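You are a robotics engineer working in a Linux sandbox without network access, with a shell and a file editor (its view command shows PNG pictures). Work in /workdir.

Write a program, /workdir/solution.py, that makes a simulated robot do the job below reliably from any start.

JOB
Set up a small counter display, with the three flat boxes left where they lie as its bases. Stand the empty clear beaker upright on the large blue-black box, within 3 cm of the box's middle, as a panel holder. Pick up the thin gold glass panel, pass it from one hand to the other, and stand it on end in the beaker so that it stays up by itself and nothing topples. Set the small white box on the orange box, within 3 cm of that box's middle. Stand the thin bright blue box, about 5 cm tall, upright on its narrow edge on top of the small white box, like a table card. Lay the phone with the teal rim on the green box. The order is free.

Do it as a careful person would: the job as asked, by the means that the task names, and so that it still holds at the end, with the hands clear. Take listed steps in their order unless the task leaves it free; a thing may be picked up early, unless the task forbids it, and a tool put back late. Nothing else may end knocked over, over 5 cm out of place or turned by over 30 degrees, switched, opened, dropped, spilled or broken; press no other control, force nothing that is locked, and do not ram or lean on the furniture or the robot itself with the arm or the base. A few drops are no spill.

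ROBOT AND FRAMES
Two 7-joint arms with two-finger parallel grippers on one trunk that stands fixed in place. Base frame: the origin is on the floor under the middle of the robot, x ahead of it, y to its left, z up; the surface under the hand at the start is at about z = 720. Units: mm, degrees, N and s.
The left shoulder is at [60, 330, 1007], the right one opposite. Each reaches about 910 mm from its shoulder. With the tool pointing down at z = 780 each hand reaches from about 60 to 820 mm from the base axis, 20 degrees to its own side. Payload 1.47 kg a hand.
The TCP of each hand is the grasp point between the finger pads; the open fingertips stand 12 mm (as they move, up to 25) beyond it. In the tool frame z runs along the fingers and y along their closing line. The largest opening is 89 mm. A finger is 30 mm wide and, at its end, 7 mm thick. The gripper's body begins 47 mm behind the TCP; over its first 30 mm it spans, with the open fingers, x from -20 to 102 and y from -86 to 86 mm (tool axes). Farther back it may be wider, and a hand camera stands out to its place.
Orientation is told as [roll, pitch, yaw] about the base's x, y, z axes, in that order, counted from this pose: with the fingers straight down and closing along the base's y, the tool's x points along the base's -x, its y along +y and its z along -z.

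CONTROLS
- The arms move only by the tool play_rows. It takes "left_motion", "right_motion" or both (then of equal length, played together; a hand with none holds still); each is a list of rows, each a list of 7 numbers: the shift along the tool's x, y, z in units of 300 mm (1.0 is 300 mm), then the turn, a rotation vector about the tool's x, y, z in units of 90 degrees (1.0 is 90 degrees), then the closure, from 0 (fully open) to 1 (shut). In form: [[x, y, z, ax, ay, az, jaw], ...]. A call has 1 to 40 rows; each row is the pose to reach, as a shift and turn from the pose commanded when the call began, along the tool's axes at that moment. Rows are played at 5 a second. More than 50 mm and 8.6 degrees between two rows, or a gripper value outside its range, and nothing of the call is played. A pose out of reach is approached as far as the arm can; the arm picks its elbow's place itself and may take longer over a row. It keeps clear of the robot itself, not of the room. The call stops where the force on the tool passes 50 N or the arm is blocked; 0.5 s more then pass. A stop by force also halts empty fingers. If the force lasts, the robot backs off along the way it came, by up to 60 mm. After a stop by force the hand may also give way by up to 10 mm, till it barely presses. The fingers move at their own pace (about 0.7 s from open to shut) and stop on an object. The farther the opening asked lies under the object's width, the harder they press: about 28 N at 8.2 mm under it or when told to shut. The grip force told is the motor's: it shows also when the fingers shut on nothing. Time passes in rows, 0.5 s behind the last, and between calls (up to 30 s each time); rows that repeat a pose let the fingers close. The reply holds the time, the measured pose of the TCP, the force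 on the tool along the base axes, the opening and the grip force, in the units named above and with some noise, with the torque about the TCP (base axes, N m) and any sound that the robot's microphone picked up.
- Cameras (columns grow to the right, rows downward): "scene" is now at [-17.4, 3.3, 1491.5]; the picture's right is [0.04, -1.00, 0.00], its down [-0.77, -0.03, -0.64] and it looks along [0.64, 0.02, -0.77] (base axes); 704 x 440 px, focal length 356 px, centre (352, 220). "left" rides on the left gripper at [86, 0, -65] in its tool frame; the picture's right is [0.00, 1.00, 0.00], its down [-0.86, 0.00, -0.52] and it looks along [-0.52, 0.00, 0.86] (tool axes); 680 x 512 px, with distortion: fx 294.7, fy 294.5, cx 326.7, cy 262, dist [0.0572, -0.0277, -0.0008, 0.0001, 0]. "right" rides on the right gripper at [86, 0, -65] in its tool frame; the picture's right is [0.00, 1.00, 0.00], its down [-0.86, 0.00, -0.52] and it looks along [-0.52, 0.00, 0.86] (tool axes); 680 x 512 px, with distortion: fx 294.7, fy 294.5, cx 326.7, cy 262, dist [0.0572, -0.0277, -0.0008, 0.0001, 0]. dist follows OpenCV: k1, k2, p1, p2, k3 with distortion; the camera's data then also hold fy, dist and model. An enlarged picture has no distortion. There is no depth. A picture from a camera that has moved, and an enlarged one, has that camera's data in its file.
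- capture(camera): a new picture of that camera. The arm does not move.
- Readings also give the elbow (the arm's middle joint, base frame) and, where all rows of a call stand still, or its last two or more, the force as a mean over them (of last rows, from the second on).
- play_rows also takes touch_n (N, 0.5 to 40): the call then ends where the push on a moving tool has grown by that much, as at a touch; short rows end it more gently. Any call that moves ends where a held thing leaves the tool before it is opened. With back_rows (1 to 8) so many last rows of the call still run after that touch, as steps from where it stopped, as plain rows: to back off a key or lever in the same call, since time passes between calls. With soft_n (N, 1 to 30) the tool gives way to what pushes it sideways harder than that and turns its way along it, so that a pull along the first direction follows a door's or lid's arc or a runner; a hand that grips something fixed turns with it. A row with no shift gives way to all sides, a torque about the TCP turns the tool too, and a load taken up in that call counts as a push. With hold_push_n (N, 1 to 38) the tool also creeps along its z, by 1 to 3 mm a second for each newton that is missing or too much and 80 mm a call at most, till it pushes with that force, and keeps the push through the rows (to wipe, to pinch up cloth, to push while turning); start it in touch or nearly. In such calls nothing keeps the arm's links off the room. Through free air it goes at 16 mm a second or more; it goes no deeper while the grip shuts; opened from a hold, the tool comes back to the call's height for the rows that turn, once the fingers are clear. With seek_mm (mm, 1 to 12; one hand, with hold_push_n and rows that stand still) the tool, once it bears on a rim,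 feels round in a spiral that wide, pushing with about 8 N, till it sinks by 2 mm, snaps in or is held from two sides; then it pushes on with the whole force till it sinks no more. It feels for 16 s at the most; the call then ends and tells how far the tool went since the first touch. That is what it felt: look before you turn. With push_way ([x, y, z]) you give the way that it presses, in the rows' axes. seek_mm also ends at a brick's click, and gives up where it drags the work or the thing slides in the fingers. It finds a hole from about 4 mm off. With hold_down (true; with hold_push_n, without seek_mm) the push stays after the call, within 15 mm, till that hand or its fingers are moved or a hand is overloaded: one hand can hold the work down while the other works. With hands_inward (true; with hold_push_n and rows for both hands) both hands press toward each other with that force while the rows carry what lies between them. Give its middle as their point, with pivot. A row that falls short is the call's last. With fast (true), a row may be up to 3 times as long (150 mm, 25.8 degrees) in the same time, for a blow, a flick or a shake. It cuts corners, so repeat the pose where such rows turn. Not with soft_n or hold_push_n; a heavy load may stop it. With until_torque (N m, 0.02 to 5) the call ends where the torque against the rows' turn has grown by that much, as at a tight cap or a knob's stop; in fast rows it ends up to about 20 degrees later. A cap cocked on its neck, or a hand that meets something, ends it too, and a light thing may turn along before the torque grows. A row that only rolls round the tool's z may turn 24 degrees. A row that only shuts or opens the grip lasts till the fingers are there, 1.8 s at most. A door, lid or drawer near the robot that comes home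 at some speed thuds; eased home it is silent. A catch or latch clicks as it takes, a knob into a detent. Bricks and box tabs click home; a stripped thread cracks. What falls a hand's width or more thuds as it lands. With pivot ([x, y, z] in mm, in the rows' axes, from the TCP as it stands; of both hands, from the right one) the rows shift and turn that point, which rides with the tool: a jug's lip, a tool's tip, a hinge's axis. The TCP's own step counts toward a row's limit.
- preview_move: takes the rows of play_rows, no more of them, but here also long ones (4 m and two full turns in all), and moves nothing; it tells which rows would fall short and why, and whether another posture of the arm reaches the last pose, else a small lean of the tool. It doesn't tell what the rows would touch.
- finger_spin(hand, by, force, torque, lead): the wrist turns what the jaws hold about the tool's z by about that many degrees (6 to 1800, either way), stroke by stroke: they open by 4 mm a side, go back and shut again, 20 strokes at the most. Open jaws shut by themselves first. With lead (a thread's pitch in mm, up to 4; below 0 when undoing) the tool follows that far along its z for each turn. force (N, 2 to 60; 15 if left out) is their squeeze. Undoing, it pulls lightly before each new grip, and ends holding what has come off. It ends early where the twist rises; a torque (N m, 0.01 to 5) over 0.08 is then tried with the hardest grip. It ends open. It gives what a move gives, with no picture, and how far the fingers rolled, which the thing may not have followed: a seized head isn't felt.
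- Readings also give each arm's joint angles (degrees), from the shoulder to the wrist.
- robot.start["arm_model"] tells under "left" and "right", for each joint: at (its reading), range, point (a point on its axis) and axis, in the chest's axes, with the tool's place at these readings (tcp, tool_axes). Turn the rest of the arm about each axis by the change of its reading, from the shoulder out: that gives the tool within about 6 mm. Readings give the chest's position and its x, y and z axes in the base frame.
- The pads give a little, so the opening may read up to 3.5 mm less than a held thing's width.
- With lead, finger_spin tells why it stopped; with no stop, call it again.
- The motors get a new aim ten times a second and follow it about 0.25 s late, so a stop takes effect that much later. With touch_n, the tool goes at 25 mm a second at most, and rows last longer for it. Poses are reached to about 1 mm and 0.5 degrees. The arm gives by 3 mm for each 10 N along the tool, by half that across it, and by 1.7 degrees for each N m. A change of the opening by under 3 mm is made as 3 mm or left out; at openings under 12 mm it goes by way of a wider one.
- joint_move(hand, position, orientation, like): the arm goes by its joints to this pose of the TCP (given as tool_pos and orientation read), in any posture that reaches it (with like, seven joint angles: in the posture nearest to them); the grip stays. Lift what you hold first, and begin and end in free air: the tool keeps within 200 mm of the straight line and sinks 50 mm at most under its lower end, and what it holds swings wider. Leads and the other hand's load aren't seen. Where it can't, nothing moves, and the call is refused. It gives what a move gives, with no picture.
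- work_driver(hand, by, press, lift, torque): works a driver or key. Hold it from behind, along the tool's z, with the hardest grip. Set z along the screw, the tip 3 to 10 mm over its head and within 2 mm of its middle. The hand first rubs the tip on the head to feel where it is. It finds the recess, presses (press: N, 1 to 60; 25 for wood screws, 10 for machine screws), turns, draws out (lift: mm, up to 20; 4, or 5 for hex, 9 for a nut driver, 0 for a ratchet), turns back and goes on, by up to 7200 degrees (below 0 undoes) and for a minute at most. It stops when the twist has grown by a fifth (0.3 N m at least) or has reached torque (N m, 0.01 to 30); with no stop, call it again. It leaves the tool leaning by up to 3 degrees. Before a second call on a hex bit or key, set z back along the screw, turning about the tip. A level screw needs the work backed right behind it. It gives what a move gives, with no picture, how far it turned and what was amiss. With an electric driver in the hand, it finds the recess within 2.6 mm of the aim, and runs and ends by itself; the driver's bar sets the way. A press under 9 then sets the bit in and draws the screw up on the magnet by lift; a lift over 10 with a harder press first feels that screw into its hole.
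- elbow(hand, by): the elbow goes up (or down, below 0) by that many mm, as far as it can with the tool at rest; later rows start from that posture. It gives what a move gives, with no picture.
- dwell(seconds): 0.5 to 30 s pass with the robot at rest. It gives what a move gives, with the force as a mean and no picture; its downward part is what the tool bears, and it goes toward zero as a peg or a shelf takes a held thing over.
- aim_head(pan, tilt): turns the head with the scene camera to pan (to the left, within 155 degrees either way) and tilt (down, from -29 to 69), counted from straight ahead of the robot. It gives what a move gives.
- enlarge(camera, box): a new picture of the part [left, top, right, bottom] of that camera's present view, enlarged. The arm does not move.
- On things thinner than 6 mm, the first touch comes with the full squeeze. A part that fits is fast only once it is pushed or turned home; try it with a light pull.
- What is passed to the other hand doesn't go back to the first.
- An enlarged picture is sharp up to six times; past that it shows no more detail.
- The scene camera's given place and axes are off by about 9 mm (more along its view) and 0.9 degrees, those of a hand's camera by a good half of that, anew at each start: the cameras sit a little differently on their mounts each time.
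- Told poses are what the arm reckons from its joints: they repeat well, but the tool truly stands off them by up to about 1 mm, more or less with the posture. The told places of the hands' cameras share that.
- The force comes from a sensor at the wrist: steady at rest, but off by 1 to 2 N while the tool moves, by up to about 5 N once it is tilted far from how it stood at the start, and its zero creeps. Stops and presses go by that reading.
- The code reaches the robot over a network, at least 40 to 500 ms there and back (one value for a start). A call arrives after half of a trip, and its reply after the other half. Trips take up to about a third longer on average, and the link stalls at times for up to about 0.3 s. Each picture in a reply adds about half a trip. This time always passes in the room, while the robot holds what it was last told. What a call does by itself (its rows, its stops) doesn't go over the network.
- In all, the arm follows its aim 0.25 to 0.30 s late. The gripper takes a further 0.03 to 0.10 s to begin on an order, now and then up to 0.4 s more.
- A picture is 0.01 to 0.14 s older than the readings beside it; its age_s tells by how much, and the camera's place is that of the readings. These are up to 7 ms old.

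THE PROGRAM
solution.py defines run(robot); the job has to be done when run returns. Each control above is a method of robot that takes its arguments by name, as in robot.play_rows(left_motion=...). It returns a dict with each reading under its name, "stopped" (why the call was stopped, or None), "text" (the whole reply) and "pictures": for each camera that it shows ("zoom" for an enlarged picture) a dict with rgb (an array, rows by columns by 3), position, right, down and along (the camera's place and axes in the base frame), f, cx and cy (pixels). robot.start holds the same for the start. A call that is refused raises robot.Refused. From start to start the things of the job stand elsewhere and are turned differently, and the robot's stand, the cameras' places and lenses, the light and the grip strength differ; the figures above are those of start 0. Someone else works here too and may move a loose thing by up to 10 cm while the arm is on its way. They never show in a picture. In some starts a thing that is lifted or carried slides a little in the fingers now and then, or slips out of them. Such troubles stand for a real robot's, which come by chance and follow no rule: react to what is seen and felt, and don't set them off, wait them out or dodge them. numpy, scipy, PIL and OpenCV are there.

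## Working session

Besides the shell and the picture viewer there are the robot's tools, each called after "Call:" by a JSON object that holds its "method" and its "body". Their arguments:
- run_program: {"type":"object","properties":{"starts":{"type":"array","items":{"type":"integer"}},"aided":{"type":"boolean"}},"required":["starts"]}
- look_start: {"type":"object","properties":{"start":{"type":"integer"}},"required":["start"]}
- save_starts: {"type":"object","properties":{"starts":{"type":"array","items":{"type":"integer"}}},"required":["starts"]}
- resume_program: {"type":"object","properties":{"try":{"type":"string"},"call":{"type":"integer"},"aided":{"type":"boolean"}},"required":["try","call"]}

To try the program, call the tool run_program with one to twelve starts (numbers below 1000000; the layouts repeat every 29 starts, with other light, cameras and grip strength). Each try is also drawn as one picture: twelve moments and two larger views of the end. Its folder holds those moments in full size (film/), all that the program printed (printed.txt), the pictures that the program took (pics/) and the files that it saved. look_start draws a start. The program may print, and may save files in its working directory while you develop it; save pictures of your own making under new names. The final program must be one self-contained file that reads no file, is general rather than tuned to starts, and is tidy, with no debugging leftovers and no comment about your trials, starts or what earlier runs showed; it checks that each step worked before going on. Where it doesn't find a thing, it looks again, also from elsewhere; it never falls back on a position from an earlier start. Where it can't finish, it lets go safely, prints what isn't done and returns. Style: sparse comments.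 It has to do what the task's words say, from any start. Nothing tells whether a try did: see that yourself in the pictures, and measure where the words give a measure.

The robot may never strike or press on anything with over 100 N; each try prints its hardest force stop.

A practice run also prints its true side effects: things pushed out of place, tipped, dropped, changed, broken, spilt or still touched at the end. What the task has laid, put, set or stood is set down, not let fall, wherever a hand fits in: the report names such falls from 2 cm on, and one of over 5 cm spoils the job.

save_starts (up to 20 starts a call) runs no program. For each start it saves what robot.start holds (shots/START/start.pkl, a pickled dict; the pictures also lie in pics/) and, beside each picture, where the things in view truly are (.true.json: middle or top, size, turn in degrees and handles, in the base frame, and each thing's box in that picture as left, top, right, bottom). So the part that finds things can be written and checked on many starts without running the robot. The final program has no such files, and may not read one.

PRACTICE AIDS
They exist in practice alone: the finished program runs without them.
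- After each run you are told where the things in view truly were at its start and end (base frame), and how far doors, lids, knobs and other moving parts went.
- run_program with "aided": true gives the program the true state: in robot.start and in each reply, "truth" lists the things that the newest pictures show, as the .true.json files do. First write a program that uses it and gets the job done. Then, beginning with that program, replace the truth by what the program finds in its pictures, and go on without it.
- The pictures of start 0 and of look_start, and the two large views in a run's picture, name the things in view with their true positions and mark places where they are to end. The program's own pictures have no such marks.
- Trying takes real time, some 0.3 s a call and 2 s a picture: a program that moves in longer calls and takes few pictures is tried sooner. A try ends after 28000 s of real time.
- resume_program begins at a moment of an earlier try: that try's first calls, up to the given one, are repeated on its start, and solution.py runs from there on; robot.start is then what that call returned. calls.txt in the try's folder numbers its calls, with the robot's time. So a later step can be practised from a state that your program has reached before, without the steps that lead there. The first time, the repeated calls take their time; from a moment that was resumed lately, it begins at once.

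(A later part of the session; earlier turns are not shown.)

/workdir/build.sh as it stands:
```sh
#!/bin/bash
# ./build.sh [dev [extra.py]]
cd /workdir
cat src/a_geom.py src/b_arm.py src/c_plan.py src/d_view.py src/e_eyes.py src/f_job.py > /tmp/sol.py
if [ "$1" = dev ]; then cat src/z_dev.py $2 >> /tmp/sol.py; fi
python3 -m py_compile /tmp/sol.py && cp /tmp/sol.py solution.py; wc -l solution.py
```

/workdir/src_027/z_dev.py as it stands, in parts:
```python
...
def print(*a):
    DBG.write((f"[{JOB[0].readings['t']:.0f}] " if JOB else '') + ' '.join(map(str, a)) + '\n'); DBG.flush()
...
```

Call:
{"method": "run_program", "body": {"starts": [241,242,243,244,245,246,247,248,249,250,251,252]}}

```text
start 241: the program ran to its end; ended at 368 s after 170 calls; force stops 0; side effects: none; picture: runs/029_start241/film.png
truly, at the start (base frame, mm): clear water beaker middle [540.0, -200.0, 778.0], turned 90.0 degrees; screen box middle [560.0, 41.0, 737.0], turned -22.0 degrees; gold glass back middle [780.0, -100.0, 816.0], turned 90.0 degrees; wipes box middle [822.0, 222.0, 733.0], turned 90.0 degrees; back cover box middle [554.0, 262.0, 732.0], turned 135.0 degrees; blue flux box middle [732.0, 354.0, 745.0], turned -17.0 degrees; teal phone middle [753.0, 97.0, 724.0], turned 143.0 degrees; battery box middle [518.0, -372.0, 731.0], turned -125.0 degrees
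truly, at the end (base frame, mm): clear water beaker middle [561.0, 42.0, 813.0], turned 67.0 degrees; screen box middle [560.0, 41.0, 737.0], turned -22.0 degrees; gold glass back middle [560.0, 41.0, 857.0], turned -140.0 degrees; wipes box middle [555.0, 262.0, 758.0], turned -45.0 degrees; back cover box middle [554.0, 262.0, 732.0], turned 135.0 degrees; blue flux box middle [556.0, 262.0, 796.0], turned -45.0 degrees; teal phone middle [781.0, -26.0, 724.0], turned 117.0 degrees; battery box middle [518.0, -372.0, 731.0], turned -125.0 degrees; red phone middle [550.0, 550.0, 724.0], turned 90.0 degrees
truly, parts that move: new phone battery pull tab turns from -9 (shut) to 180 (open) degrees: -9 at the start, -9 to -9 on the way, -9 at the end; ports drawer slides from 0 (shut) to 105 (open) mm: 0 at the start, 0 to 0 on the way, 0 at the end; brackets drawer slides from 0 (shut) to 105 (open) mm: 0 at the start, 0 to 0 on the way, 0 at the end; alcohol pump dish slides from 0 (shut) to 4 (open) mm: -0 at the start, -0 to -0 on the way, -0 at the end; charge key slides from 0 (shut) to 2 (open) mm: -0 at the start, -0 to -0 on the way, -0 at the end; new phone battery lead turns from -10 (shut) to 170 (open) degrees: -0.1 at the start, -0.1 to -0.1 on the way, -0.1 at the end; scrap drawer slides from 0 (shut) to 105 (open) mm: 0 at the start, 0 to 0 on the way, 0 at the end; cameras drawer slides from 0 (shut) to 105 (open) mm: 0 at the start, 0 to 0 on the way, 0 at the end
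Setback: the phone is no longer between the fingers
Setback: the phone slipped out of the right hand
Not done: the phone is not in its place at the green box.

start 242: the program ran to its end; ended at 306 s after 140 calls; force stops 0; side effects: none; picture: runs/029_start242/film.png
truly, at the start (base frame, mm): clear water beaker middle [540.0, -250.0, 778.0], turned 90.0 degrees; screen box middle [540.0, -75.0, 737.0], turned 143.0 degrees; gold glass back middle [780.0, -150.0, 816.0], turned 90.0 degrees; wipes box middle [700.0, 115.0, 733.0], turned -94.0 degrees; back cover box middle [486.0, 150.0, 732.0], turned -174.0 degrees; blue flux box middle [713.0, 318.0, 745.0], turned 84.0 degrees; teal phone middle [721.0, -19.0, 724.0], turned 164.0 degrees; battery box middle [570.0, -375.0, 731.0], turned -103.0 degrees
truly, at the end (base frame, mm): clear water beaker middle [539.0, -75.0, 813.0], turned 52.0 degrees; screen box middle [540.0, -75.0, 737.0], turned 143.0 degrees; gold glass back middle [540.0, -74.0, 857.0], turned 58.0 degrees; wipes box middle [486.0, 152.0, 758.0], turned 96.0 degrees; back cover box middle [486.0, 150.0, 732.0], turned -174.0 degrees; blue flux box middle [486.0, 153.0, 796.0], turned 6.0 degrees; teal phone middle [571.0, -374.0, 746.0], turned -103.0 degrees; battery box middle [570.0, -375.0, 731.0], turned -103.0 degrees; red phone middle [550.0, 500.0, 724.0], turned 90.0 degrees
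truly, parts that move: new phone battery pull tab turns from -9 (shut) to 180 (open) degrees: -9 at the start, -9 to -9 on the way, -9 at the end; ports drawer slides from 0 (shut) to 105 (open) mm: 0 at the start, 0 to 0 on the way, 0 at the end; brackets drawer slides from 0 (shut) to 105 (open) mm: 0 at the start, 0 to 0 on the way, 0 at the end; scrap drawer slides from 0 (shut) to 105 (open) mm: 0 at the start, 0 to 0 on the way, 0 at the end; alcohol pump dish slides from 0 (shut) to 4 (open) mm: -0 at the start, -0 to -0 on the way, -0 at the end; new phone battery lead turns from -10 (shut) to 170 (open) degrees: -0.1 at the start, -0.1 to -0.1 on the way, -0.1 at the end; cameras drawer slides from 0 (shut) to 105 (open) mm: 0 at the start, 0 to 0 on the way, 0 at the end; trays drawer slides from 0 (shut) to 105 (open) mm: 0 at the start, 0 to 0 on the way, 0 at the end

start 243: the program ran to its end; ended at 450 s after 202 calls; force stops 0; side effects: none; picture: runs/029_start243/film.png
truly, at the start (base frame, mm): clear water beaker middle [490.0, -100.0, 778.0], turned 90.0 degrees; screen box middle [453.0, 83.0, 737.0], turned -49.0 degrees; gold glass back middle [730.0, 0.0, 816.0], turned 90.0 degrees; wipes box middle [529.0, 236.0, 733.0], turned -126.0 degrees; back cover box middle [500.0, 350.0, 732.0], turned 90.0 degrees; blue flux box middle [663.0, 374.0, 745.0], turned -59.0 degrees; teal phone middle [706.0, 189.0, 724.0], turned -95.0 degrees; battery box middle [447.0, -282.0, 731.0], turned 47.0 degrees
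truly, at the end (base frame, mm): clear water beaker middle [452.0, 84.0, 813.0], turned 40.0 degrees; screen box middle [453.0, 83.0, 737.0], turned -49.0 degrees; gold glass back middle [453.0, 85.0, 857.0], turned -86.0 degrees; wipes box middle [501.0, 351.0, 758.0], turned 180.0 degrees; back cover box middle [500.0, 350.0, 732.0], turned 90.0 degrees; blue flux box middle [501.0, 351.0, 796.0], turned 30.0 degrees; teal phone middle [446.0, -281.0, 746.0], turned -133.0 degrees; battery box middle [447.0, -282.0, 731.0], turned 47.0 degrees; red phone middle [500.0, 650.0, 724.0], turned 90.0 degrees; charge key middle [666.0, -525.0, 742.0], slid to -0.0 (shut 0.0, open 2.0)
truly, parts that move: charge key slides from 0 (shut) to 2 (open) mm: -0 at the start, -0 to -0 on the way, -0 at the end; new phone battery pull tab turns from -9 (shut) to 180 (open) degrees: -9 at the start, -9 to -9 on the way, -9 at the end; ports drawer slides from 0 (shut) to 105 (open) mm: 0 at the start, 0 to 0 on the way, 0 at the end; new phone battery lead turns from -10 (shut) to 170 (open) degrees: -0.1 at the start, -0.1 to -0.1 on the way, -0.1 at the end; alcohol pump dish slides from 0 (shut) to 4 (open) mm: -0 at the start, -0 to -0 on the way, -0 at the end; flat phone battery lead turns from -10 (shut) to 170 (open) degrees: -0.1 at the start, -0.1 to -0.1 on the way, -0.1 at the end; brackets drawer slides from 0 (shut) to 105 (open) mm: 0 at the start, 0 to 0 on the way, 0 at the end; scrap drawer slides from 0 (shut) to 105 (open) mm: 0 at the start, 0 to 0 on the way, 0 at the end
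Setback: the blue box slipped out of the left hand

start 244: the program ran to its end; ended at 309 s after 138 calls; force stops 0; side effects: none; picture: runs/029_start244/film.png
truly, at the start (base frame, mm): clear water beaker middle [490.0, -150.0, 778.0], turned 90.0 degrees; screen box middle [521.0, 14.0, 737.0], turned -159.0 degrees; gold glass back middle [730.0, -50.0, 816.0], turned 90.0 degrees; wipes box middle [754.0, 220.0, 733.0], turned -160.0 degrees; back cover box middle [520.0, 330.0, 732.0], turned 43.0 degrees; blue flux box middle [728.0, 410.0, 745.0], turned 99.0 degrees; teal phone middle [577.0, 174.0, 724.0], turned 88.0 degrees; battery box middle [443.0, -360.0, 731.0], turned 117.0 degrees
truly, at the end (base frame, mm): clear water beaker middle [522.0, 15.0, 813.0], turned 117.0 degrees; screen box middle [521.0, 14.0, 737.0], turned -159.0 degrees; gold glass back middle [522.0, 15.0, 857.0], turned -138.0 degrees; wipes box middle [517.0, 334.0, 758.0], turned 43.0 degrees; back cover box middle [520.0, 330.0, 732.0], turned 43.0 degrees; blue flux box middle [519.0, 333.0, 796.0], turned 43.0 degrees; teal phone middle [442.0, -364.0, 746.0], turned -63.0 degrees; battery box middle [443.0, -360.0, 731.0], turned 117.0 degrees; red phone middle [500.0, 600.0, 724.0], turned 90.0 degrees; charge key middle [666.0, -575.0, 742.0], slid to -0.0 (shut 0.0, open 2.0)
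truly, parts that move: charge key slides from 0 (shut) to 2 (open) mm: -0 at the start, -0 to -0 on the way, -0 at the end; new phone battery pull tab turns from -9 (shut) to 180 (open) degrees: -9 at the start, -9 to -9 on the way, -9 at the end; ports drawer slides from 0 (shut) to 105 (open) mm: 0 at the start, 0 to 0 on the way, 0 at the end; brackets drawer slides from 0 (shut) to 105 (open) mm: 0 at the start, 0 to 0 on the way, 0 at the end; new phone battery lead turns from -10 (shut) to 170 (open) degrees: -0.1 at the start, -0.1 to -0.1 on the way, -0.1 at the end; alcohol pump dish slides from 0 (shut) to 4 (open) mm: -0 at the start, -0 to -0 on the way, -0 at the end; flat phone battery lead turns from -10 (shut) to 170 (open) degrees: -0.1 at the start, -0.1 to -0.1 on the way, -0.1 at the end; old phone battery pull tab turns from -9 (shut) to 180 (open) degrees: -9 at the start, -9 to -9 on the way, -9 at the end

start 245: the program ran to its end; ended at 323 s after 136 calls; force stops 0; side effects: none; picture: runs/029_start245/film.png
truly, at the start (base frame, mm): clear water beaker middle [540.0, -100.0, 778.0], turned 90.0 degrees; screen box middle [593.0, 174.0, 737.0], turned 0.0 degrees; gold glass back middle [780.0, 0.0, 816.0], turned 90.0 degrees; wipes box middle [700.0, 290.0, 733.0], turned 90.0 degrees; back cover box middle [449.0, 326.0, 732.0], turned 172.0 degrees; blue flux box middle [613.0, 376.0, 745.0], turned 73.0 degrees; teal phone middle [735.0, 208.0, 724.0], turned 92.0 degrees; battery box middle [473.0, -225.0, 731.0], turned -160.0 degrees
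truly, at the end (base frame, mm): clear water beaker middle [595.0, 175.0, 813.0], turned 89.0 degrees; screen box middle [593.0, 174.0, 737.0], turned 0.0 degrees; gold glass back middle [595.0, 174.0, 857.0], turned -152.0 degrees; wipes box middle [447.0, 327.0, 758.0], turned 82.0 degrees; back cover box middle [449.0, 326.0, 732.0], turned 172.0 degrees; blue flux box middle [447.0, 327.0, 796.0], turned 82.0 degrees; teal phone middle [473.0, -226.0, 746.0], turned 20.0 degrees; battery box middle [473.0, -225.0, 731.0], turned -160.0 degrees; red phone middle [550.0, 650.0, 724.0], turned 90.0 degrees
truly, parts that move: new phone battery pull tab turns from -9 (shut) to 180 (open) degrees: -9 at the start, -9 to -9 on the way, -9 at the end; charge key slides from 0 (shut) to 2 (open) mm: -0 at the start, -0 to -0 on the way, -0 at the end; alcohol pump dish slides from 0 (shut) to 4 (open) mm: -0 at the start, -0 to -0 on the way, -0 at the end; flat phone battery lead turns from -10 (shut) to 170 (open) degrees: -0.1 at the start, -0.1 to -0.1 on the way, -0.1 at the end; swivel cap turns from 0 (shut) to 360 (open) degrees: 0 at the start, 0 to 0 on the way, 0 at the end; ports drawer slides from 0 (shut) to 105 (open) mm: 0 at the start, 0 to 0 on the way, 0 at the end; brackets drawer slides from 0 (shut) to 105 (open) mm: 0 at the start, 0 to 0 on the way, 0 at the end; scrap drawer slides from 0 (shut) to 105 (open) mm: 0 at the start, 0 to 0 on the way, 0 at the end

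start 246: the program ran to its end; ended at 409 s after 190 calls; force stops 0; side effects: none; picture: runs/029_start246/film.png
truly, at the start (base frame, mm): clear water beaker middle [490.0, -150.0, 778.0], turned 90.0 degrees; screen box middle [441.0, 135.0, 737.0], turned -65.0 degrees; gold glass back middle [730.0, -50.0, 816.0], turned 90.0 degrees; wipes box middle [690.0, 186.0, 733.0], turned -5.0 degrees; back cover box middle [435.0, 302.0, 732.0], turned -86.0 degrees; blue flux box middle [619.0, 384.0, 745.0], turned -164.0 degrees; teal phone middle [675.0, 54.0, 724.0], turned -98.0 degrees; battery box middle [462.0, -293.0, 731.0], turned -59.0 degrees
truly, at the end (base frame, mm): clear water beaker middle [433.0, 134.0, 813.0], turned 107.0 degrees; screen box middle [441.0, 135.0, 737.0], turned -65.0 degrees; gold glass back middle [429.0, 132.0, 899.0], turned 24.0 degrees; wipes box middle [435.0, 304.0, 758.0], turned 94.0 degrees; back cover box middle [435.0, 302.0, 732.0], turned -86.0 degrees; blue flux box middle [435.0, 305.0, 796.0], turned -86.0 degrees; teal phone middle [461.0, -294.0, 746.0], turned 121.0 degrees; battery box middle [462.0, -293.0, 731.0], turned -59.0 degrees; red phone middle [500.0, 600.0, 724.0], turned 90.0 degrees; charge key middle [666.0, -575.0, 742.0], slid to -0.0 (shut 0.0, open 2.0)
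truly, parts that move: charge key slides from 0 (shut) to 2 (open) mm: -0 at the start, -0 to -0 on the way, -0 at the end; new phone battery pull tab turns from -9 (shut) to 180 (open) degrees: -9 at the start, -9 to -9 on the way, -9 at the end; ports drawer slides from 0 (shut) to 105 (open) mm: 0 at the start, 0 to 0 on the way, 0 at the end; brackets drawer slides from 0 (shut) to 105 (open) mm: 0 at the start, 0 to 0 on the way, 0 at the end; new phone battery lead turns from -10 (shut) to 170 (open) degrees: -0.1 at the start, -0.1 to -0.1 on the way, -0.1 at the end; alcohol pump dish slides from 0 (shut) to 4 (open) mm: -0 at the start, -0 to -0 on the way, -0 at the end; flat phone battery lead turns from -10 (shut) to 170 (open) degrees: -0.1 at the start, -0.1 to -0.1 on the way, -0.1 at the end; old phone battery pull tab turns from -9 (shut) to 180 (open) degrees: -9 at the start, -9 to -9 on the way, -9 at the end
Setback: the panel slipped out of the right hand

start 247: the program ran to its end; ended at 320 s after 142 calls; force stops 0; side effects: none; picture: runs/029_start247/film.png
truly, at the start (base frame, mm): clear water beaker middle [540.0, -150.0, 778.0], turned 90.0 degrees; screen box middle [513.0, 34.0, 737.0], turned 161.0 degrees; gold glass back middle [780.0, -50.0, 816.0], turned 90.0 degrees; wipes box middle [741.0, 194.0, 733.0], turned 122.0 degrees; back cover box middle [557.0, 329.0, 732.0], turned 119.0 degrees; blue flux box middle [773.0, 411.0, 745.0], turned -177.0 degrees; teal phone middle [559.0, 193.0, 724.0], turned -88.0 degrees; battery box middle [458.0, -294.0, 731.0], turned 82.0 degrees
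truly, at the end (base frame, mm): clear water beaker middle [512.0, 33.0, 813.0], turned 70.0 degrees; screen box middle [513.0, 34.0, 737.0], turned 161.0 degrees; gold glass back middle [512.0, 32.0, 857.0], turned -39.0 degrees; wipes box middle [556.0, 329.0, 758.0], turned -61.0 degrees; back cover box middle [557.0, 329.0, 732.0], turned 119.0 degrees; blue flux box middle [557.0, 329.0, 796.0], turned -60.0 degrees; teal phone middle [459.0, -296.0, 746.0], turned 82.0 degrees; battery box middle [458.0, -294.0, 731.0], turned 82.0 degrees; red phone middle [550.0, 600.0, 724.0], turned 90.0 degrees
truly, parts that move: new phone battery pull tab turns from -9 (shut) to 180 (open) degrees: -9 at the start, -9 to -9 on the way, -9 at the end; ports drawer slides from 0 (shut) to 105 (open) mm: 0 at the start, 0 to 0 on the way, 0 at the end; charge key slides from 0 (shut) to 2 (open) mm: -0 at the start, -0 to -0 on the way, -0 at the end; alcohol pump dish slides from 0 (shut) to 4 (open) mm: -0 at the start, -0 to -0 on the way, -0 at the end; flat phone battery lead turns from -10 (shut) to 170 (open) degrees: -0.1 at the start, -0.1 to -0.1 on the way, -0.1 at the end; old phone battery pull tab turns from -9 (shut) to 180 (open) degrees: -9 at the start, -9 to -9 on the way, -9 at the end; brackets drawer slides from 0 (shut) to 105 (open) mm: 0 at the start, 0 to 0 on the way, 0 at the end; scrap drawer slides from 0 (shut) to 105 (open) mm: 0 at the start, 0 to 0 on the way, 0 at the end

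start 248: the program ran to its end; ended at 267 s after 138 calls; force stops 0; side effects: none; picture: runs/029_start248/film.png
truly, at the start (base frame, mm): clear water beaker middle [540.0, -150.0, 778.0], turned 90.0 degrees; screen box middle [479.0, 69.0, 737.0], turned -1.0 degrees; gold glass back middle [780.0, -50.0, 816.0], turned 90.0 degrees; wipes box middle [614.0, 196.0, 733.0], turned 49.0 degrees; back cover box middle [469.0, 281.0, 732.0], turned -176.0 degrees; blue flux box middle [610.0, 306.0, 745.0], turned 86.0 degrees; teal phone middle [659.0, -69.0, 724.0], turned -171.0 degrees; battery box middle [587.0, -350.0, 731.0], turned 103.0 degrees
truly, at the end (base frame, mm): clear water beaker middle [476.0, 69.0, 813.0], turned 88.0 degrees; screen box middle [479.0, 69.0, 737.0], turned -1.0 degrees; gold glass back middle [475.0, 68.0, 857.0], turned -92.0 degrees; wipes box middle [467.0, 282.0, 758.0], turned 4.0 degrees; back cover box middle [469.0, 281.0, 732.0], turned -176.0 degrees; blue flux box middle [468.0, 283.0, 796.0], turned 93.0 degrees; teal phone middle [586.0, -353.0, 746.0], turned 104.0 degrees; battery box middle [587.0, -350.0, 731.0], turned 103.0 degrees; red phone middle [550.0, 600.0, 724.0], turned 90.0 degrees
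truly, parts that move: new phone battery pull tab turns from -9 (shut) to 180 (open) degrees: -9 at the start, -9 to -9 on the way, -9 at the end; ports drawer slides from 0 (shut) to 105 (open) mm: 0 at the start, 0 to 0 on the way, 0 at the end; charge key slides from 0 (shut) to 2 (open) mm: -0 at the start, -0 to -0 on the way, -0 at the end; alcohol pump dish slides from 0 (shut) to 4 (open) mm: -0 at the start, -0 to -0 on the way, -0 at the end; heat dial turns from 0 (shut) to 270 (open) degrees: 0 at the start, 0 to 0 on the way, 0 at the end; brackets drawer slides from 0 (shut) to 105 (open) mm: 0 at the start, 0 to 0 on the way, 0 at the end; scrap drawer slides from 0 (shut) to 105 (open) mm: 0 at the start, 0 to 0 on the way, 0 at the end

start 249: the program ran to its end; ended at 280 s after 141 calls; force stops 0; side effects: none; picture: runs/029_start249/film.png
truly, at the start (base frame, mm): clear water beaker middle [540.0, -150.0, 778.0], turned 90.0 degrees; screen box middle [509.0, 7.0, 737.0], turned 62.0 degrees; gold glass back middle [780.0, -50.0, 816.0], turned 90.0 degrees; wipes box middle [632.0, 193.0, 733.0], turned -123.0 degrees; back cover box middle [479.0, 232.0, 732.0], turned 60.0 degrees; blue flux box middle [582.0, 388.0, 745.0], turned -139.0 degrees; teal phone middle [734.0, 252.0, 724.0], turned -17.0 degrees; battery box middle [528.0, -256.0, 731.0], turned 84.0 degrees
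truly, at the end (base frame, mm): clear water beaker middle [512.0, 7.0, 813.0], turned 152.0 degrees; screen box middle [509.0, 7.0, 737.0], turned 62.0 degrees; gold glass back middle [512.0, 7.0, 857.0], turned -178.0 degrees; wipes box middle [479.0, 231.0, 758.0], turned -121.0 degrees; back cover box middle [479.0, 232.0, 732.0], turned 60.0 degrees; blue flux box middle [479.0, 231.0, 796.0], turned -31.0 degrees; teal phone middle [527.0, -257.0, 746.0], turned -111.0 degrees; battery box middle [528.0, -256.0, 731.0], turned 84.0 degrees; red phone middle [550.0, 600.0, 724.0], turned 90.0 degrees
truly, parts that move: new phone battery pull tab turns from -9 (shut) to 180 (open) degrees: -9 at the start, -9 to -9 on the way, -9 at the end; ports drawer slides from 0 (shut) to 105 (open) mm: 0 at the start, 0 to 0 on the way, 0 at the end; charge key slides from 0 (shut) to 2 (open) mm: -0 at the start, -0 to -0 on the way, -0 at the end; alcohol pump dish slides from 0 (shut) to 4 (open) mm: -0 at the start, -0 to -0 on the way, -0 at the end; brackets drawer slides from 0 (shut) to 105 (open) mm: 0 at the start, 0 to 0 on the way, 0 at the end; scrap drawer slides from 0 (shut) to 105 (open) mm: 0 at the start, 0 to 0 on the way, 0 at the end; new phone battery lead turns from -10 (shut) to 170 (open) degrees: -0.1 at the start, -0.1 to -0.1 on the way, -0.1 at the end; old phone battery pull tab turns from -9 (shut) to 180 (open) degrees: -9 at the start, -9 to -9 on the way, -9 at the end

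start 250: the program ran to its end; ended at 340 s after 153 calls; force stops 0; side effects: none; picture: runs/029_start250/film.png
truly, at the start (base frame, mm): clear water beaker middle [490.0, -200.0, 778.0], turned 90.0 degrees; screen box middle [421.0, -15.0, 737.0], turned -81.0 degrees; gold glass back middle [730.0, -100.0, 816.0], turned 90.0 degrees; wipes box middle [643.0, 148.0, 733.0], turned 107.0 degrees; back cover box middle [458.0, 194.0, 732.0], turned -54.0 degrees; blue flux box middle [592.0, 355.0, 745.0], turned -44.0 degrees; teal phone middle [723.0, 288.0, 724.0], turned -152.0 degrees; battery box middle [477.0, -378.0, 731.0], turned 98.0 degrees
truly, at the end (base frame, mm): clear water beaker middle [423.0, -13.0, 813.0], turned 115.0 degrees; screen box middle [421.0, -15.0, 737.0], turned -81.0 degrees; gold glass back middle [423.0, -12.0, 857.0], turned 134.0 degrees; wipes box middle [457.0, 196.0, 758.0], turned 125.0 degrees; back cover box middle [458.0, 194.0, 732.0], turned -54.0 degrees; blue flux box middle [457.0, 196.0, 796.0], turned -55.0 degrees; teal phone middle [476.0, -379.0, 746.0], turned 98.0 degrees; battery box middle [477.0, -378.0, 731.0], turned 98.0 degrees; red phone middle [500.0, 550.0, 724.0], turned 90.0 degrees
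truly, parts that move: new phone battery pull tab turns from -9 (shut) to 180 (open) degrees: -9 at the start, -9 to -9 on the way, -9 at the end; ports drawer slides from 0 (shut) to 105 (open) mm: 0 at the start, 0 to 0 on the way, 0 at the end; brackets drawer slides from 0 (shut) to 105 (open) mm: 0 at the start, 0 to 0 on the way, 0 at the end; scrap drawer slides from 0 (shut) to 105 (open) mm: 0 at the start, 0 to 0 on the way, 0 at the end; new phone battery lead turns from -10 (shut) to 170 (open) degrees: -0.1 at the start, -0.1 to -0.1 on the way, -0.1 at the end; alcohol pump dish slides from 0 (shut) to 4 (open) mm: -0 at the start, -0 to -0 on the way, -0 at the end; trays drawer slides from 0 (shut) to 105 (open) mm: 0 at the start, 0 to 0 on the way, 0 at the end; cameras drawer slides from 0 (shut) to 105 (open) mm: 0 at the start, 0 to 0 on the way, 0 at the end

start 251: the program ran to its end; ended at 413 s after 195 calls; force stops 0; side effects: none; picture: runs/029_start251/film.png
truly, at the start (base frame, mm): clear water beaker middle [540.0, -150.0, 778.0], turned 90.0 degrees; screen box middle [482.0, 25.0, 737.0], turned -171.0 degrees; gold glass back middle [780.0, -50.0, 816.0], turned 90.0 degrees; wipes box middle [687.0, 193.0, 733.0], turned -6.0 degrees; back cover box middle [550.0, 274.0, 732.0], turned 149.0 degrees; blue flux box middle [684.0, 321.0, 745.0], turned -28.0 degrees; teal phone middle [653.0, -22.0, 724.0], turned -94.0 degrees; battery box middle [608.0, -411.0, 731.0], turned -73.0 degrees
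truly, at the end (base frame, mm): clear water beaker middle [482.0, 24.0, 813.0], turned 99.0 degrees; screen box middle [482.0, 25.0, 737.0], turned -171.0 degrees; gold glass back middle [482.0, 24.0, 857.0], turned 54.0 degrees; wipes box middle [551.0, 274.0, 758.0], turned -121.0 degrees; back cover box middle [550.0, 274.0, 732.0], turned 149.0 degrees; blue flux box middle [551.0, 274.0, 796.0], turned -121.0 degrees; teal phone middle [609.0, -414.0, 746.0], turned 107.0 degrees; battery box middle [608.0, -411.0, 731.0], turned -73.0 degrees; red phone middle [550.0, 600.0, 724.0], turned 90.0 degrees
truly, parts that move: new phone battery pull tab turns from -9 (shut) to 180 (open) degrees: -9 at the start, -9 to -9 on the way, -9 at the end; ports drawer slides from 0 (shut) to 105 (open) mm: 0 at the start, 0 to 0 on the way, 0 at the end; charge key slides from 0 (shut) to 2 (open) mm: -0 at the start, -0 to -0 on the way, -0 at the end; alcohol pump dish slides from 0 (shut) to 4 (open) mm: -0 at the start, -0 to -0 on the way, -0 at the end; heat dial turns from 0 (shut) to 270 (open) degrees: 0 at the start, 0 to 0 on the way, 0 at the end; brackets drawer slides from 0 (shut) to 105 (open) mm: 0 at the start, 0 to 0 on the way, 0 at the end; new phone battery lead turns from -10 (shut) to 170 (open) degrees: -0.1 at the start, -0.1 to -0.1 on the way, -0.1 at the end; scrap drawer slides from 0 (shut) to 105 (open) mm: 0 at the start, 0 to 0 on the way, 0 at the end
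Setback: the phone slipped out of the right hand
Setback: the white box is no longer between the fingers

start 252: the program ran to its end; ended at 367 s after 180 calls; force stops 0; side effects: none; picture: runs/029_start252/film.png
truly, at the start (base frame, mm): clear water beaker middle [540.0, -150.0, 778.0], turned 90.0 degrees; screen box middle [533.0, 21.0, 737.0], turned 119.0 degrees; gold glass back middle [780.0, -50.0, 816.0], turned 90.0 degrees; wipes box middle [602.0, 165.0, 733.0], turned -33.0 degrees; back cover box middle [469.0, 250.0, 732.0], turned -91.0 degrees; blue flux box middle [627.0, 334.0, 745.0], turned 64.0 degrees; teal phone middle [784.0, 219.0, 724.0], turned -168.0 degrees; battery box middle [501.0, -287.0, 731.0], turned -24.0 degrees
truly, at the end (base frame, mm): clear water beaker middle [533.0, 23.0, 813.0], turned 28.0 degrees; screen box middle [533.0, 21.0, 737.0], turned 119.0 degrees; gold glass back middle [532.0, 22.0, 857.0], turned 169.0 degrees; wipes box middle [470.0, 251.0, 758.0], turned -1.0 degrees; back cover box middle [469.0, 250.0, 732.0], turned -91.0 degrees; blue flux box middle [468.0, 252.0, 796.0], turned 88.0 degrees; teal phone middle [499.0, -287.0, 746.0], turned 171.0 degrees; battery box middle [501.0, -287.0, 731.0], turned -24.0 degrees; red phone middle [550.0, 600.0, 724.0], turned 90.0 degrees
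truly, parts that move: new phone battery pull tab turns from -9 (shut) to 180 (open) degrees: -9 at the start, -9 to -9 on the way, -9 at the end; ports drawer slides from 0 (shut) to 105 (open) mm: 0 at the start, 0 to 0 on the way, 0 at the end; charge key slides from 0 (shut) to 2 (open) mm: -0 at the start, -0 to -0 on the way, -0 at the end; alcohol pump dish slides from 0 (shut) to 4 (open) mm: -0 at the start, -0 to -0 on the way, -0 at the end; new phone battery lead turns from -10 (shut) to 170 (open) degrees: -0.1 at the start, -0.1 to -0.1 on the way, -0.1 at the end; brackets drawer slides from 0 (shut) to 105 (open) mm: 0 at the start, 0 to 0 on the way, 0 at the end; scrap drawer slides from 0 (shut) to 105 (open) mm: 0 at the start, 0 to 0 on the way, 0 at the end; cameras drawer slides from 0 (shut) to 105 (open) mm: 0 at the start, 0 to 0 on the way, 0 at the end
Setback: the blue box slipped out of the left hand
```

```bash
cd /workdir; python3 - <<'E'
import glob,cv2,numpy as np,os
fs=sorted(glob.glob('runs/029_start246/pics/*.png')); print(len(fs),[os.path.basename(f)[:-4] for f in fs[-28:]])
ims=[]
for f in fs[-12:]:
    im=cv2.resize(cv2.imread(f),(360,240)); cv2.putText(im,os.path.basename(f)[:-4],(3,14),0,.5,(255,0,255),1); ims.append(im)
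cv2.imwrite('v/m.png',np.vstack([np.hstack(ims[i:i+4]) for i in (0,4,8)]))
E
tail -45 runs/029_start246/calls.txt | awk '{printf "%s:%s:%s ", $1,$2,$4}'
```

```text
61 ['132_right', '134_right', '137_right', '139_right', '145_zoom', '146_zoom', '149_right', '159_zoom', '160_left', '161_right', '170_left', '171_zoom', '173_left', '174_zoom', '180_left', '181_zoom', '186_left', '187_zoom', '198_left', '199_zoom', '203_right', '207_right', '213_right', '219_right', '223_zoom', '224_zoom', '225_left', '226_right']
146:311.1:play_rows 147:312.6:play_rows 148:312.8:capture 149:313.1:enlarge 150:315.8:play_rows 151:321.3:play_rows 152:322.8:play_rows 153:324.2:play_rows 154:324.4:capture 155:324.8:enlarge 156:327.4:play_rows 157:334.1:play_rows 158:336.7:play_rows 159:342.1:play_rows 160:349.6:play_rows 161:355.3:play_rows 162:357.2:play_rows 163:358.9:play_rows 164:359.1:capture 165:359.5:enlarge 166:363.3:play_rows 167:369.0:play_rows 168:372.9:play_rows 169:373.1:capture 170:375.0:play_rows 171:376.7:play_rows 172:376.9:capture 173:379.2:play_rows 174:380.5:play_rows 175:382.9:play_rows 176:384.7:play_rows 177:390.9:play_rows 178:391.1:capture 179:394.0:play_rows 180:395.8:play_rows 181:397.9:play_rows 182:399.6:play_rows 183:399.8:capture 184:401.4:play_rows 185:403.1:play_rows 186:407.7:play_rows 187:407.9:enlarge 188:408.2:enlarge 189:408.6:capture 190:408.9:capture 
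```

View /workdir/v/m.png

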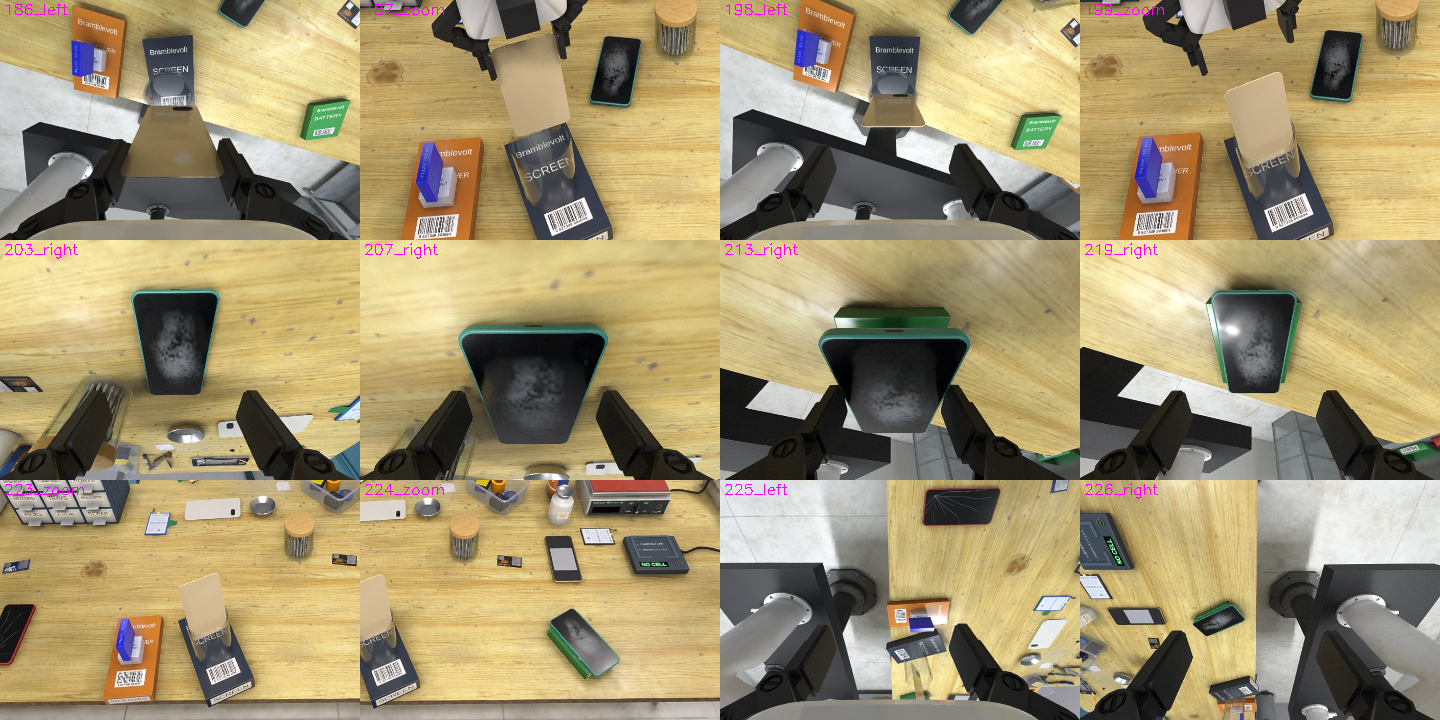

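```bash
cd /workdir; python3 - <<'E'
import glob,cv2,numpy as np,os
fs=sorted(glob.glob('runs/029_start241/pics/*.png')); print(len(fs),[os.path.basename(f)[:-4] for f in fs[12:]])
ims=[]
for f in fs[-4:-2]:
    im=cv2.imread(f); cv2.putText(im,os.path.basename(f)[:-4],(3,14),0,.5,(255,0,255),1); ims.append(cv2.resize(im,(640,400)))
cv2.imwrite('v/m.png',np.hstack(ims))
E
./build.sh dev
```

```text
54 ['035_zoom', '036_zoom', '040_right', '048_right', '067_right', '070_right', '075_zoom', '076_zoom', '077_left', '079_right', '082_left', '085_left', '092_left', '098_left', '102_left', '105_left', '110_left', '116_left', '121_right', '135_zoom', '136_left', '137_right', '146_left', '147_zoom', '155_left', '156_zoom', '161_right', '164_right', '175_zoom', '176_zoom', '177_left', '178_right', '180_left', '182_left', '184_left', '187_left', '192_right', '195_right', '197_right', '199_right', '204_zoom', '205_zoom']
1633 solution.py
```

View /workdir/v/m.png

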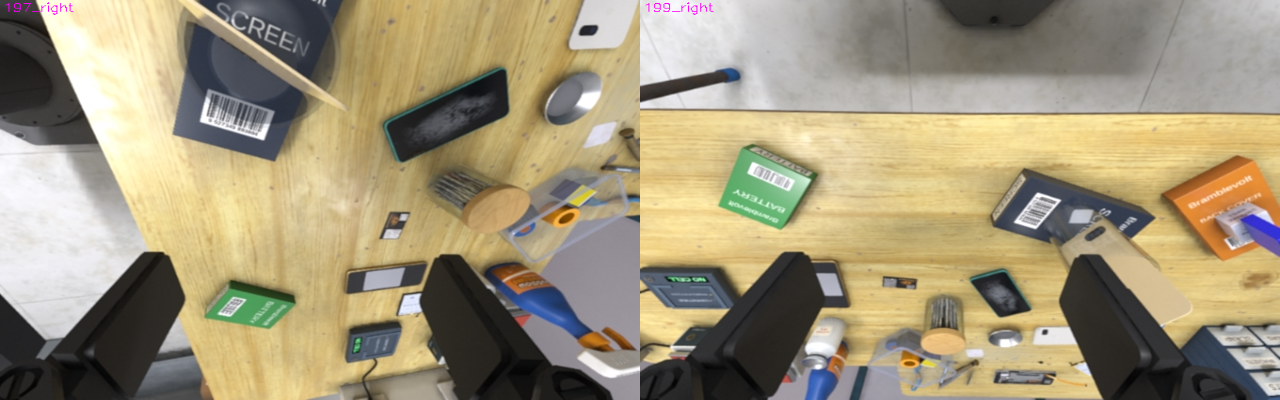

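Call:
{"method": "run_program", "body": {"starts": [241,246,235], "aided": true}}

```text
start 241: the program ran to its end; ended at 329 s after 153 calls; force stops 0; side effects: none; picture: runs/030_start241/film.png
truly, at the start (base frame, mm): clear water beaker middle [540.0, -200.0, 778.0], turned 90.0 degrees; screen box middle [560.0, 41.0, 737.0], turned -22.0 degrees; gold glass back middle [780.0, -100.0, 816.0], turned 90.0 degrees; wipes box middle [822.0, 222.0, 733.0], turned 90.0 degrees; back cover box middle [554.0, 262.0, 732.0], turned 135.0 degrees; blue flux box middle [732.0, 354.0, 745.0], turned -17.0 degrees; teal phone middle [753.0, 97.0, 724.0], turned 143.0 degrees; battery box middle [518.0, -372.0, 731.0], turned -125.0 degrees
truly, at the end (base frame, mm): clear water beaker middle [560.0, 41.0, 813.0], turned 68.0 degrees; screen box middle [560.0, 41.0, 737.0], turned -22.0 degrees; gold glass back middle [560.0, 40.0, 857.0], turned -62.0 degrees; wipes box middle [555.0, 262.0, 758.0], turned 45.0 degrees; back cover box middle [554.0, 262.0, 732.0], turned 135.0 degrees; blue flux box middle [556.0, 262.0, 796.0], turned 135.0 degrees; teal phone middle [520.0, -373.0, 746.0], turned -140.0 degrees; battery box middle [518.0, -372.0, 731.0], turned -125.0 degrees; red phone middle [550.0, 550.0, 724.0], turned 90.0 degrees
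truly, parts that move: new phone battery pull tab turns from -9 (shut) to 180 (open) degrees: -9 at the start, -9 to -9 on the way, -9 at the end; ports drawer slides from 0 (shut) to 105 (open) mm: 0 at the start, 0 to 0 on the way, 0 at the end; brackets drawer slides from 0 (shut) to 105 (open) mm: 0 at the start, 0 to 0 on the way, 0 at the end; alcohol pump dish slides from 0 (shut) to 4 (open) mm: -0 at the start, -0 to -0 on the way, -0 at the end; charge key slides from 0 (shut) to 2 (open) mm: -0 at the start, -0 to -0 on the way, -0 at the end; new phone battery lead turns from -10 (shut) to 170 (open) degrees: -0.1 at the start, -0.1 to -0.1 on the way, -0.1 at the end; scrap drawer slides from 0 (shut) to 105 (open) mm: 0 at the start, 0 to 0 on the way, 0 at the end; cameras drawer slides from 0 (shut) to 105 (open) mm: 0 at the start, 0 to 0 on the way, 0 at the end

start 246: the program ran to its end; ended at 394 s after 189 calls; force stops 0; side effects: none; picture: runs/030_start246/film.png
truly, at the start (base frame, mm): clear water beaker middle [490.0, -150.0, 778.0], turned 90.0 degrees; screen box middle [441.0, 135.0, 737.0], turned -65.0 degrees; gold glass back middle [730.0, -50.0, 816.0], turned 90.0 degrees; wipes box middle [690.0, 186.0, 733.0], turned -5.0 degrees; back cover box middle [435.0, 302.0, 732.0], turned -86.0 degrees; blue flux box middle [619.0, 384.0, 745.0], turned -164.0 degrees; teal phone middle [675.0, 54.0, 724.0], turned -98.0 degrees; battery box middle [462.0, -293.0, 731.0], turned -59.0 degrees
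truly, at the end (base frame, mm): clear water beaker middle [441.0, 135.0, 813.0], turned 115.0 degrees; screen box middle [441.0, 135.0, 737.0], turned -65.0 degrees; gold glass back middle [442.0, 135.0, 857.0], turned 47.0 degrees; wipes box middle [435.0, 303.0, 758.0], turned 94.0 degrees; back cover box middle [435.0, 302.0, 732.0], turned -86.0 degrees; blue flux box middle [434.0, 303.0, 796.0], turned -86.0 degrees; teal phone middle [460.0, -294.0, 746.0], turned 121.0 degrees; battery box middle [462.0, -293.0, 731.0], turned -59.0 degrees; red phone middle [500.0, 600.0, 724.0], turned 90.0 degrees; charge key middle [666.0, -575.0, 742.0], slid to -0.0 (shut 0.0, open 2.0)
truly, parts that move: charge key slides from 0 (shut) to 2 (open) mm: -0 at the start, -0 to -0 on the way, -0 at the end; new phone battery pull tab turns from -9 (shut) to 180 (open) degrees: -9 at the start, -9 to -9 on the way, -9 at the end; ports drawer slides from 0 (shut) to 105 (open) mm: 0 at the start, 0 to 0 on the way, 0 at the end; brackets drawer slides from 0 (shut) to 105 (open) mm: 0 at the start, 0 to 0 on the way, 0 at the end; new phone battery lead turns from -10 (shut) to 170 (open) degrees: -0.1 at the start, -0.1 to -0.1 on the way, -0.1 at the end; alcohol pump dish slides from 0 (shut) to 4 (open) mm: -0 at the start, -0 to -0 on the way, -0 at the end; flat phone battery lead turns from -10 (shut) to 170 (open) degrees: -0.1 at the start, -0.1 to -0.1 on the way, -0.1 at the end; old phone battery pull tab turns from -9 (shut) to 180 (open) degrees: -9 at the start, -9 to -9 on the way, -9 at the end

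start 235: the program ran to its end; ended at 345 s after 174 calls; force stops 0; side effects: none; picture: runs/030_start235/film.png
truly, at the start (base frame, mm): clear water beaker middle [390.0, -200.0, 778.0], turned 90.0 degrees; screen box middle [315.0, 63.0, 737.0], turned -15.0 degrees; gold glass back middle [630.0, -100.0, 816.0], turned 90.0 degrees; wipes box middle [574.0, 235.0, 733.0], turned 143.0 degrees; back cover box middle [395.0, 284.0, 732.0], turned 145.0 degrees; blue flux box middle [623.0, 334.0, 745.0], turned 104.0 degrees; teal phone middle [684.0, 136.0, 724.0], turned 178.0 degrees; battery box middle [436.0, -374.0, 731.0], turned -124.0 degrees; cotton bud pot middle [630.0, -100.0, 767.0], turned 90.0 degrees; black circuit board middle [600.0, -215.0, 721.0], turned 82.0 degrees; gold phone middle [605.0, -350.0, 723.0], turned -180.0 degrees
truly, at the end (base frame, mm): clear water beaker middle [311.0, 64.0, 813.0], turned 90.0 degrees; screen box middle [315.0, 63.0, 737.0], turned -15.0 degrees; gold glass back middle [311.0, 63.0, 857.0], turned -142.0 degrees; wipes box middle [392.0, 285.0, 758.0], turned 145.0 degrees; back cover box middle [395.0, 284.0, 732.0], turned 145.0 degrees; blue flux box middle [390.0, 286.0, 796.0], turned 55.0 degrees; teal phone middle [436.0, -376.0, 746.0], turned -154.0 degrees; battery box middle [436.0, -374.0, 731.0], turned -124.0 degrees; red phone middle [400.0, 550.0, 724.0], turned 90.0 degrees; charge key middle [566.0, -625.0, 742.0], slid to -0.0 (shut 0.0, open 2.0); battery charger middle [605.0, -580.0, 732.0], turned -90.0 degrees; blue circuit board middle [590.0, 610.0, 721.0], turned 102.0 degrees; gold phone middle [605.0, -350.0, 723.0], turned -180.0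 degrees
truly, parts that move: charge key slides from 0 (shut) to 2 (open) mm: -0 at the start, -0 to -0 on the way, -0 at the end; alcohol pump dish slides from 0 (shut) to 4 (open) mm: -0 at the start, -0 to -0 on the way, -0 at the end; new phone battery pull tab turns from -9 (shut) to 180 (open) degrees: -9 at the start, -9 to -9 on the way, -9 at the end; ports drawer slides from 0 (shut) to 105 (open) mm: 0 at the start, 0 to 0 on the way, 0 at the end; brackets drawer slides from 0 (shut) to 105 (open) mm: 0 at the start, 0 to 0 on the way, 0 at the end; scrap drawer slides from 0 (shut) to 105 (open) mm: 0 at the start, 0 to 0 on the way, 0 at the end; new phone battery lead turns from -10 (shut) to 170 (open) degrees: -0.1 at the start, -0.1 to -0.1 on the way, -0.1 at the end; cameras drawer slides from 0 (shut) to 105 (open) mm: 0 at the start, 0 to 0 on the way, 0 at the end
```

```bash
cd /workdir; cp final_027.py solution.py; for n in 241 246 235; do echo "=== $n"; grep -nE "Setback|Not |refit|aim_panel|track True beaker|truth (panel|beaker|phone)|seek|pick_up (phone|panel)|> pick_up.*(phone|panel)" runs/030_start$n/dbg.txt | sed 's/np.float64//g; s/share \[[^]]*\]//' | cut -c1-170 | tail -24; done
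```

```text
=== 241
33:[76]   < track True beaker [540.6, -199.2, 777.5] yaw 0 tilt 0 ERR [0.6, 0.8, -0.5]  
38:[88]       truth beaker ([559.0, 40.0, 851.0], 68.0, 0) [794.0, 909.0]
53:[110]  > pick_up (call 49 pic 13) phone right own 2.6 lean 30
55:[113]       truth beaker ([559.0, 41.0, 813.0], 68.0, 0) [755.0, 870.0]
62:[130]       truth phone ([518.0, -371.0, 782.0], -140.0, 3) [774.0, 789.0]
69:[139]       truth phone ([520.0, -373.0, 746.0], -140.0, 0) [742.0, 750.0]
81:[158] Setback: the white box is no longer between the fingers
89:[166]   < track True beaker [559.8, 40.4, 812.5] yaw -22 tilt 0 ERR [0.8, -0.6, -0.5]  
127:[235]  > pick_up (call 111 pic 31) panel right own 4.7 lean 30
138:[277]       truth panel ([420.0, -148.0, 878.0], 90.0, 31) [839.0, 917.0]
139:[277]   < refit panel [419.8, -148.5, 877.2] yaw 0 tilt 30 ERR [-0.2, -0.5, -0.8]  in hand [-41.4   0.8  25.5] [149.9  -3.3 -88.4] 
147:[297]       truth panel ([559.0, 41.0, 971.0], -79.0, 90) [896.0, 1046.0]
148:[297]       truth panel ([559.0, 41.0, 971.0], -75.0, 90) [896.0, 1046.0]
149:[297]    < refit panel [559.3, 40.5, 972.1] yaw -34 tilt 90 ERR [0.3, -0.5, 1.1]  in hand [ 0.7 -0.5 53.9] [-90.2  -0.1 -90.1] 
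150:[297]    < track True beaker [560.5, 40.3, 812.5] yaw -22 tilt 0 ERR [1.5, -0.7, -0.5]  
151:[297]   < aim_panel seat [560.5  40.3 856.5] 
157:[318]       truth panel ([560.0, 40.0, 857.0], -62.0, 90) [782.0, 932.0]
=== 246
35:[80]   < track True beaker [489.1, -149.4, 777.5] yaw 0 tilt 0 ERR [-0.9, 0.6, -0.5]  
40:[92]       truth beaker ([441.0, 136.0, 851.0], 115.0, 0) [793.0, 909.0]
58:[116]       truth beaker ([441.0, 135.0, 813.0], 114.0, 0) [755.0, 870.0]
64:[120] Setback: the white box is no longer between the fingers
73:[131]   < track True beaker [440.1, 135.4, 812.5] yaw 25 tilt 0 ERR [-0.9, 0.4, -0.5]  
105:[181] Setback: the blue box slipped out of the left hand
113:[188]   < track True beaker [440.0, 135.4, 812.5] yaw 25 tilt 0 ERR [-1.0, 0.4, -0.5]  
130:[245]   < seek True blue box [474.6, 373.9, 745.0] yaw 87 tilt 0 ERR [-0.4, 0.9, 0.0] cpu 3.4
152:[272]  > pick_up (call 133 pic 43) panel right own 1.2 lean 10
162:[302]       truth panel ([540.0, 77.0, 878.0], 89.0, 45) [825.0, 932.0]
163:[302]   < refit panel [540.6, 78.3, 878.3] yaw -1 tilt 45 ERR [0.6, 1.3, 0.3]  in hand [-42.4  -0.    7.9] [170.   -3.2 -88.5] 
170:[324]       truth panel ([441.0, 136.0, 971.0], -109.0, 90) [897.0, 1046.0]
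171:[324]       truth panel ([441.0, 136.0, 971.0], -108.0, 90) [897.0, 1046.0]
172:[324]    < refit panel [439.7, 135.8, 971.0] yaw 114 tilt 90 ERR [-1.3, -0.2, 0.0]  in hand [-0.1 -0.6 54.7] [-90.6   0.4 -89.4] 
173:[324]    < track True beaker [440.0, 135.5, 812.5] yaw 25 tilt 0 ERR [-1.0, 0.5, -0.5]  
174:[324]   < aim_panel seat [440.  135.5 856.5] 
180:[343]       truth beaker ([441.0, 135.0, 813.0], 115.0, 0) [755.0, 870.0]
181:[343]       truth panel ([442.0, 135.0, 857.0], 47.0, 90) [782.0, 932.0]
184:[343]  > pick_up (call 164 pic 51) phone right own 0.9 lean 10
193:[375]       truth phone ([461.0, -294.0, 786.0], 121.0, 0) [781.0, 790.0]
200:[384]       truth phone ([460.0, -294.0, 746.0], 121.0, 0) [742.0, 750.0]
=== 235
35:[77]   < track True beaker [387.1, -200.0, 777.5] yaw 0 tilt 0 ERR [-2.9, -0.0, -0.5]  
40:[88]       truth beaker ([316.0, 63.0, 851.0], 90.0, 1) [793.0, 910.0]
55:[107]  > pick_up (call 51 pic 13) phone left own 1.6 lean 20
57:[112]       truth beaker ([314.0, 64.0, 813.0], 90.0, 0) [755.0, 870.0]
64:[128]       truth phone ([434.0, -375.0, 786.0], -155.0, 0) [782.0, 791.0]
71:[136]       truth phone ([436.0, -376.0, 746.0], -154.0, 0) [742.0, 750.0]
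99:[174] Setback: the blue box slipped out of the left hand
108:[183]   < track True beaker [311.1, 63.7, 812.5] yaw -0 tilt 0 ERR [-2.9, -0.3, -0.5]  
125:[238]   < seek True blue box [580.6, 243.3, 745.0] yaw -92 tilt 0 ERR [-1.4, 0.3, 0.0] cpu 3.5
145:[264]  > pick_up (call 137 pic 41) panel right own 0.2 lean 10
155:[298]       truth panel ([481.0, 151.0, 878.0], 109.0, 45) [824.0, 932.0]
156:[298]   < refit panel [479.7, 151.4, 878.0] yaw 19 tilt 45 ERR [-1.3, 0.4, 0.0]  in hand [41.5 -0.4 -7.9] [-169.7    0.2   90.3] 
163:[321]       truth panel ([312.0, 65.0, 966.0], -18.0, 90) [892.0, 1041.0]
164:[321]       truth panel ([312.0, 65.0, 966.0], -17.0, 90) [892.0, 1041.0]
165:[321]    < refit panel [310.3, 64.6, 966.8] yaw 90 tilt 89 ERR [-1.7, -0.4, 0.8]  in hand [-1.2 -0.3 58.7] [-89.4   0.  -90.5] 
166:[321]    < track True beaker [309.1, 62.9, 812.5] yaw -0 tilt 0 ERR [-4.9, -1.1, -0.5]  
167:[321]   < aim_panel seat [309.1  62.9 856.5] 
173:[340]       truth beaker ([311.0, 64.0, 813.0], 90.0, 0) [755.0, 870.0]
174:[340]       truth panel ([311.0, 63.0, 857.0], -142.0, 90) [782.0, 932.0]
```

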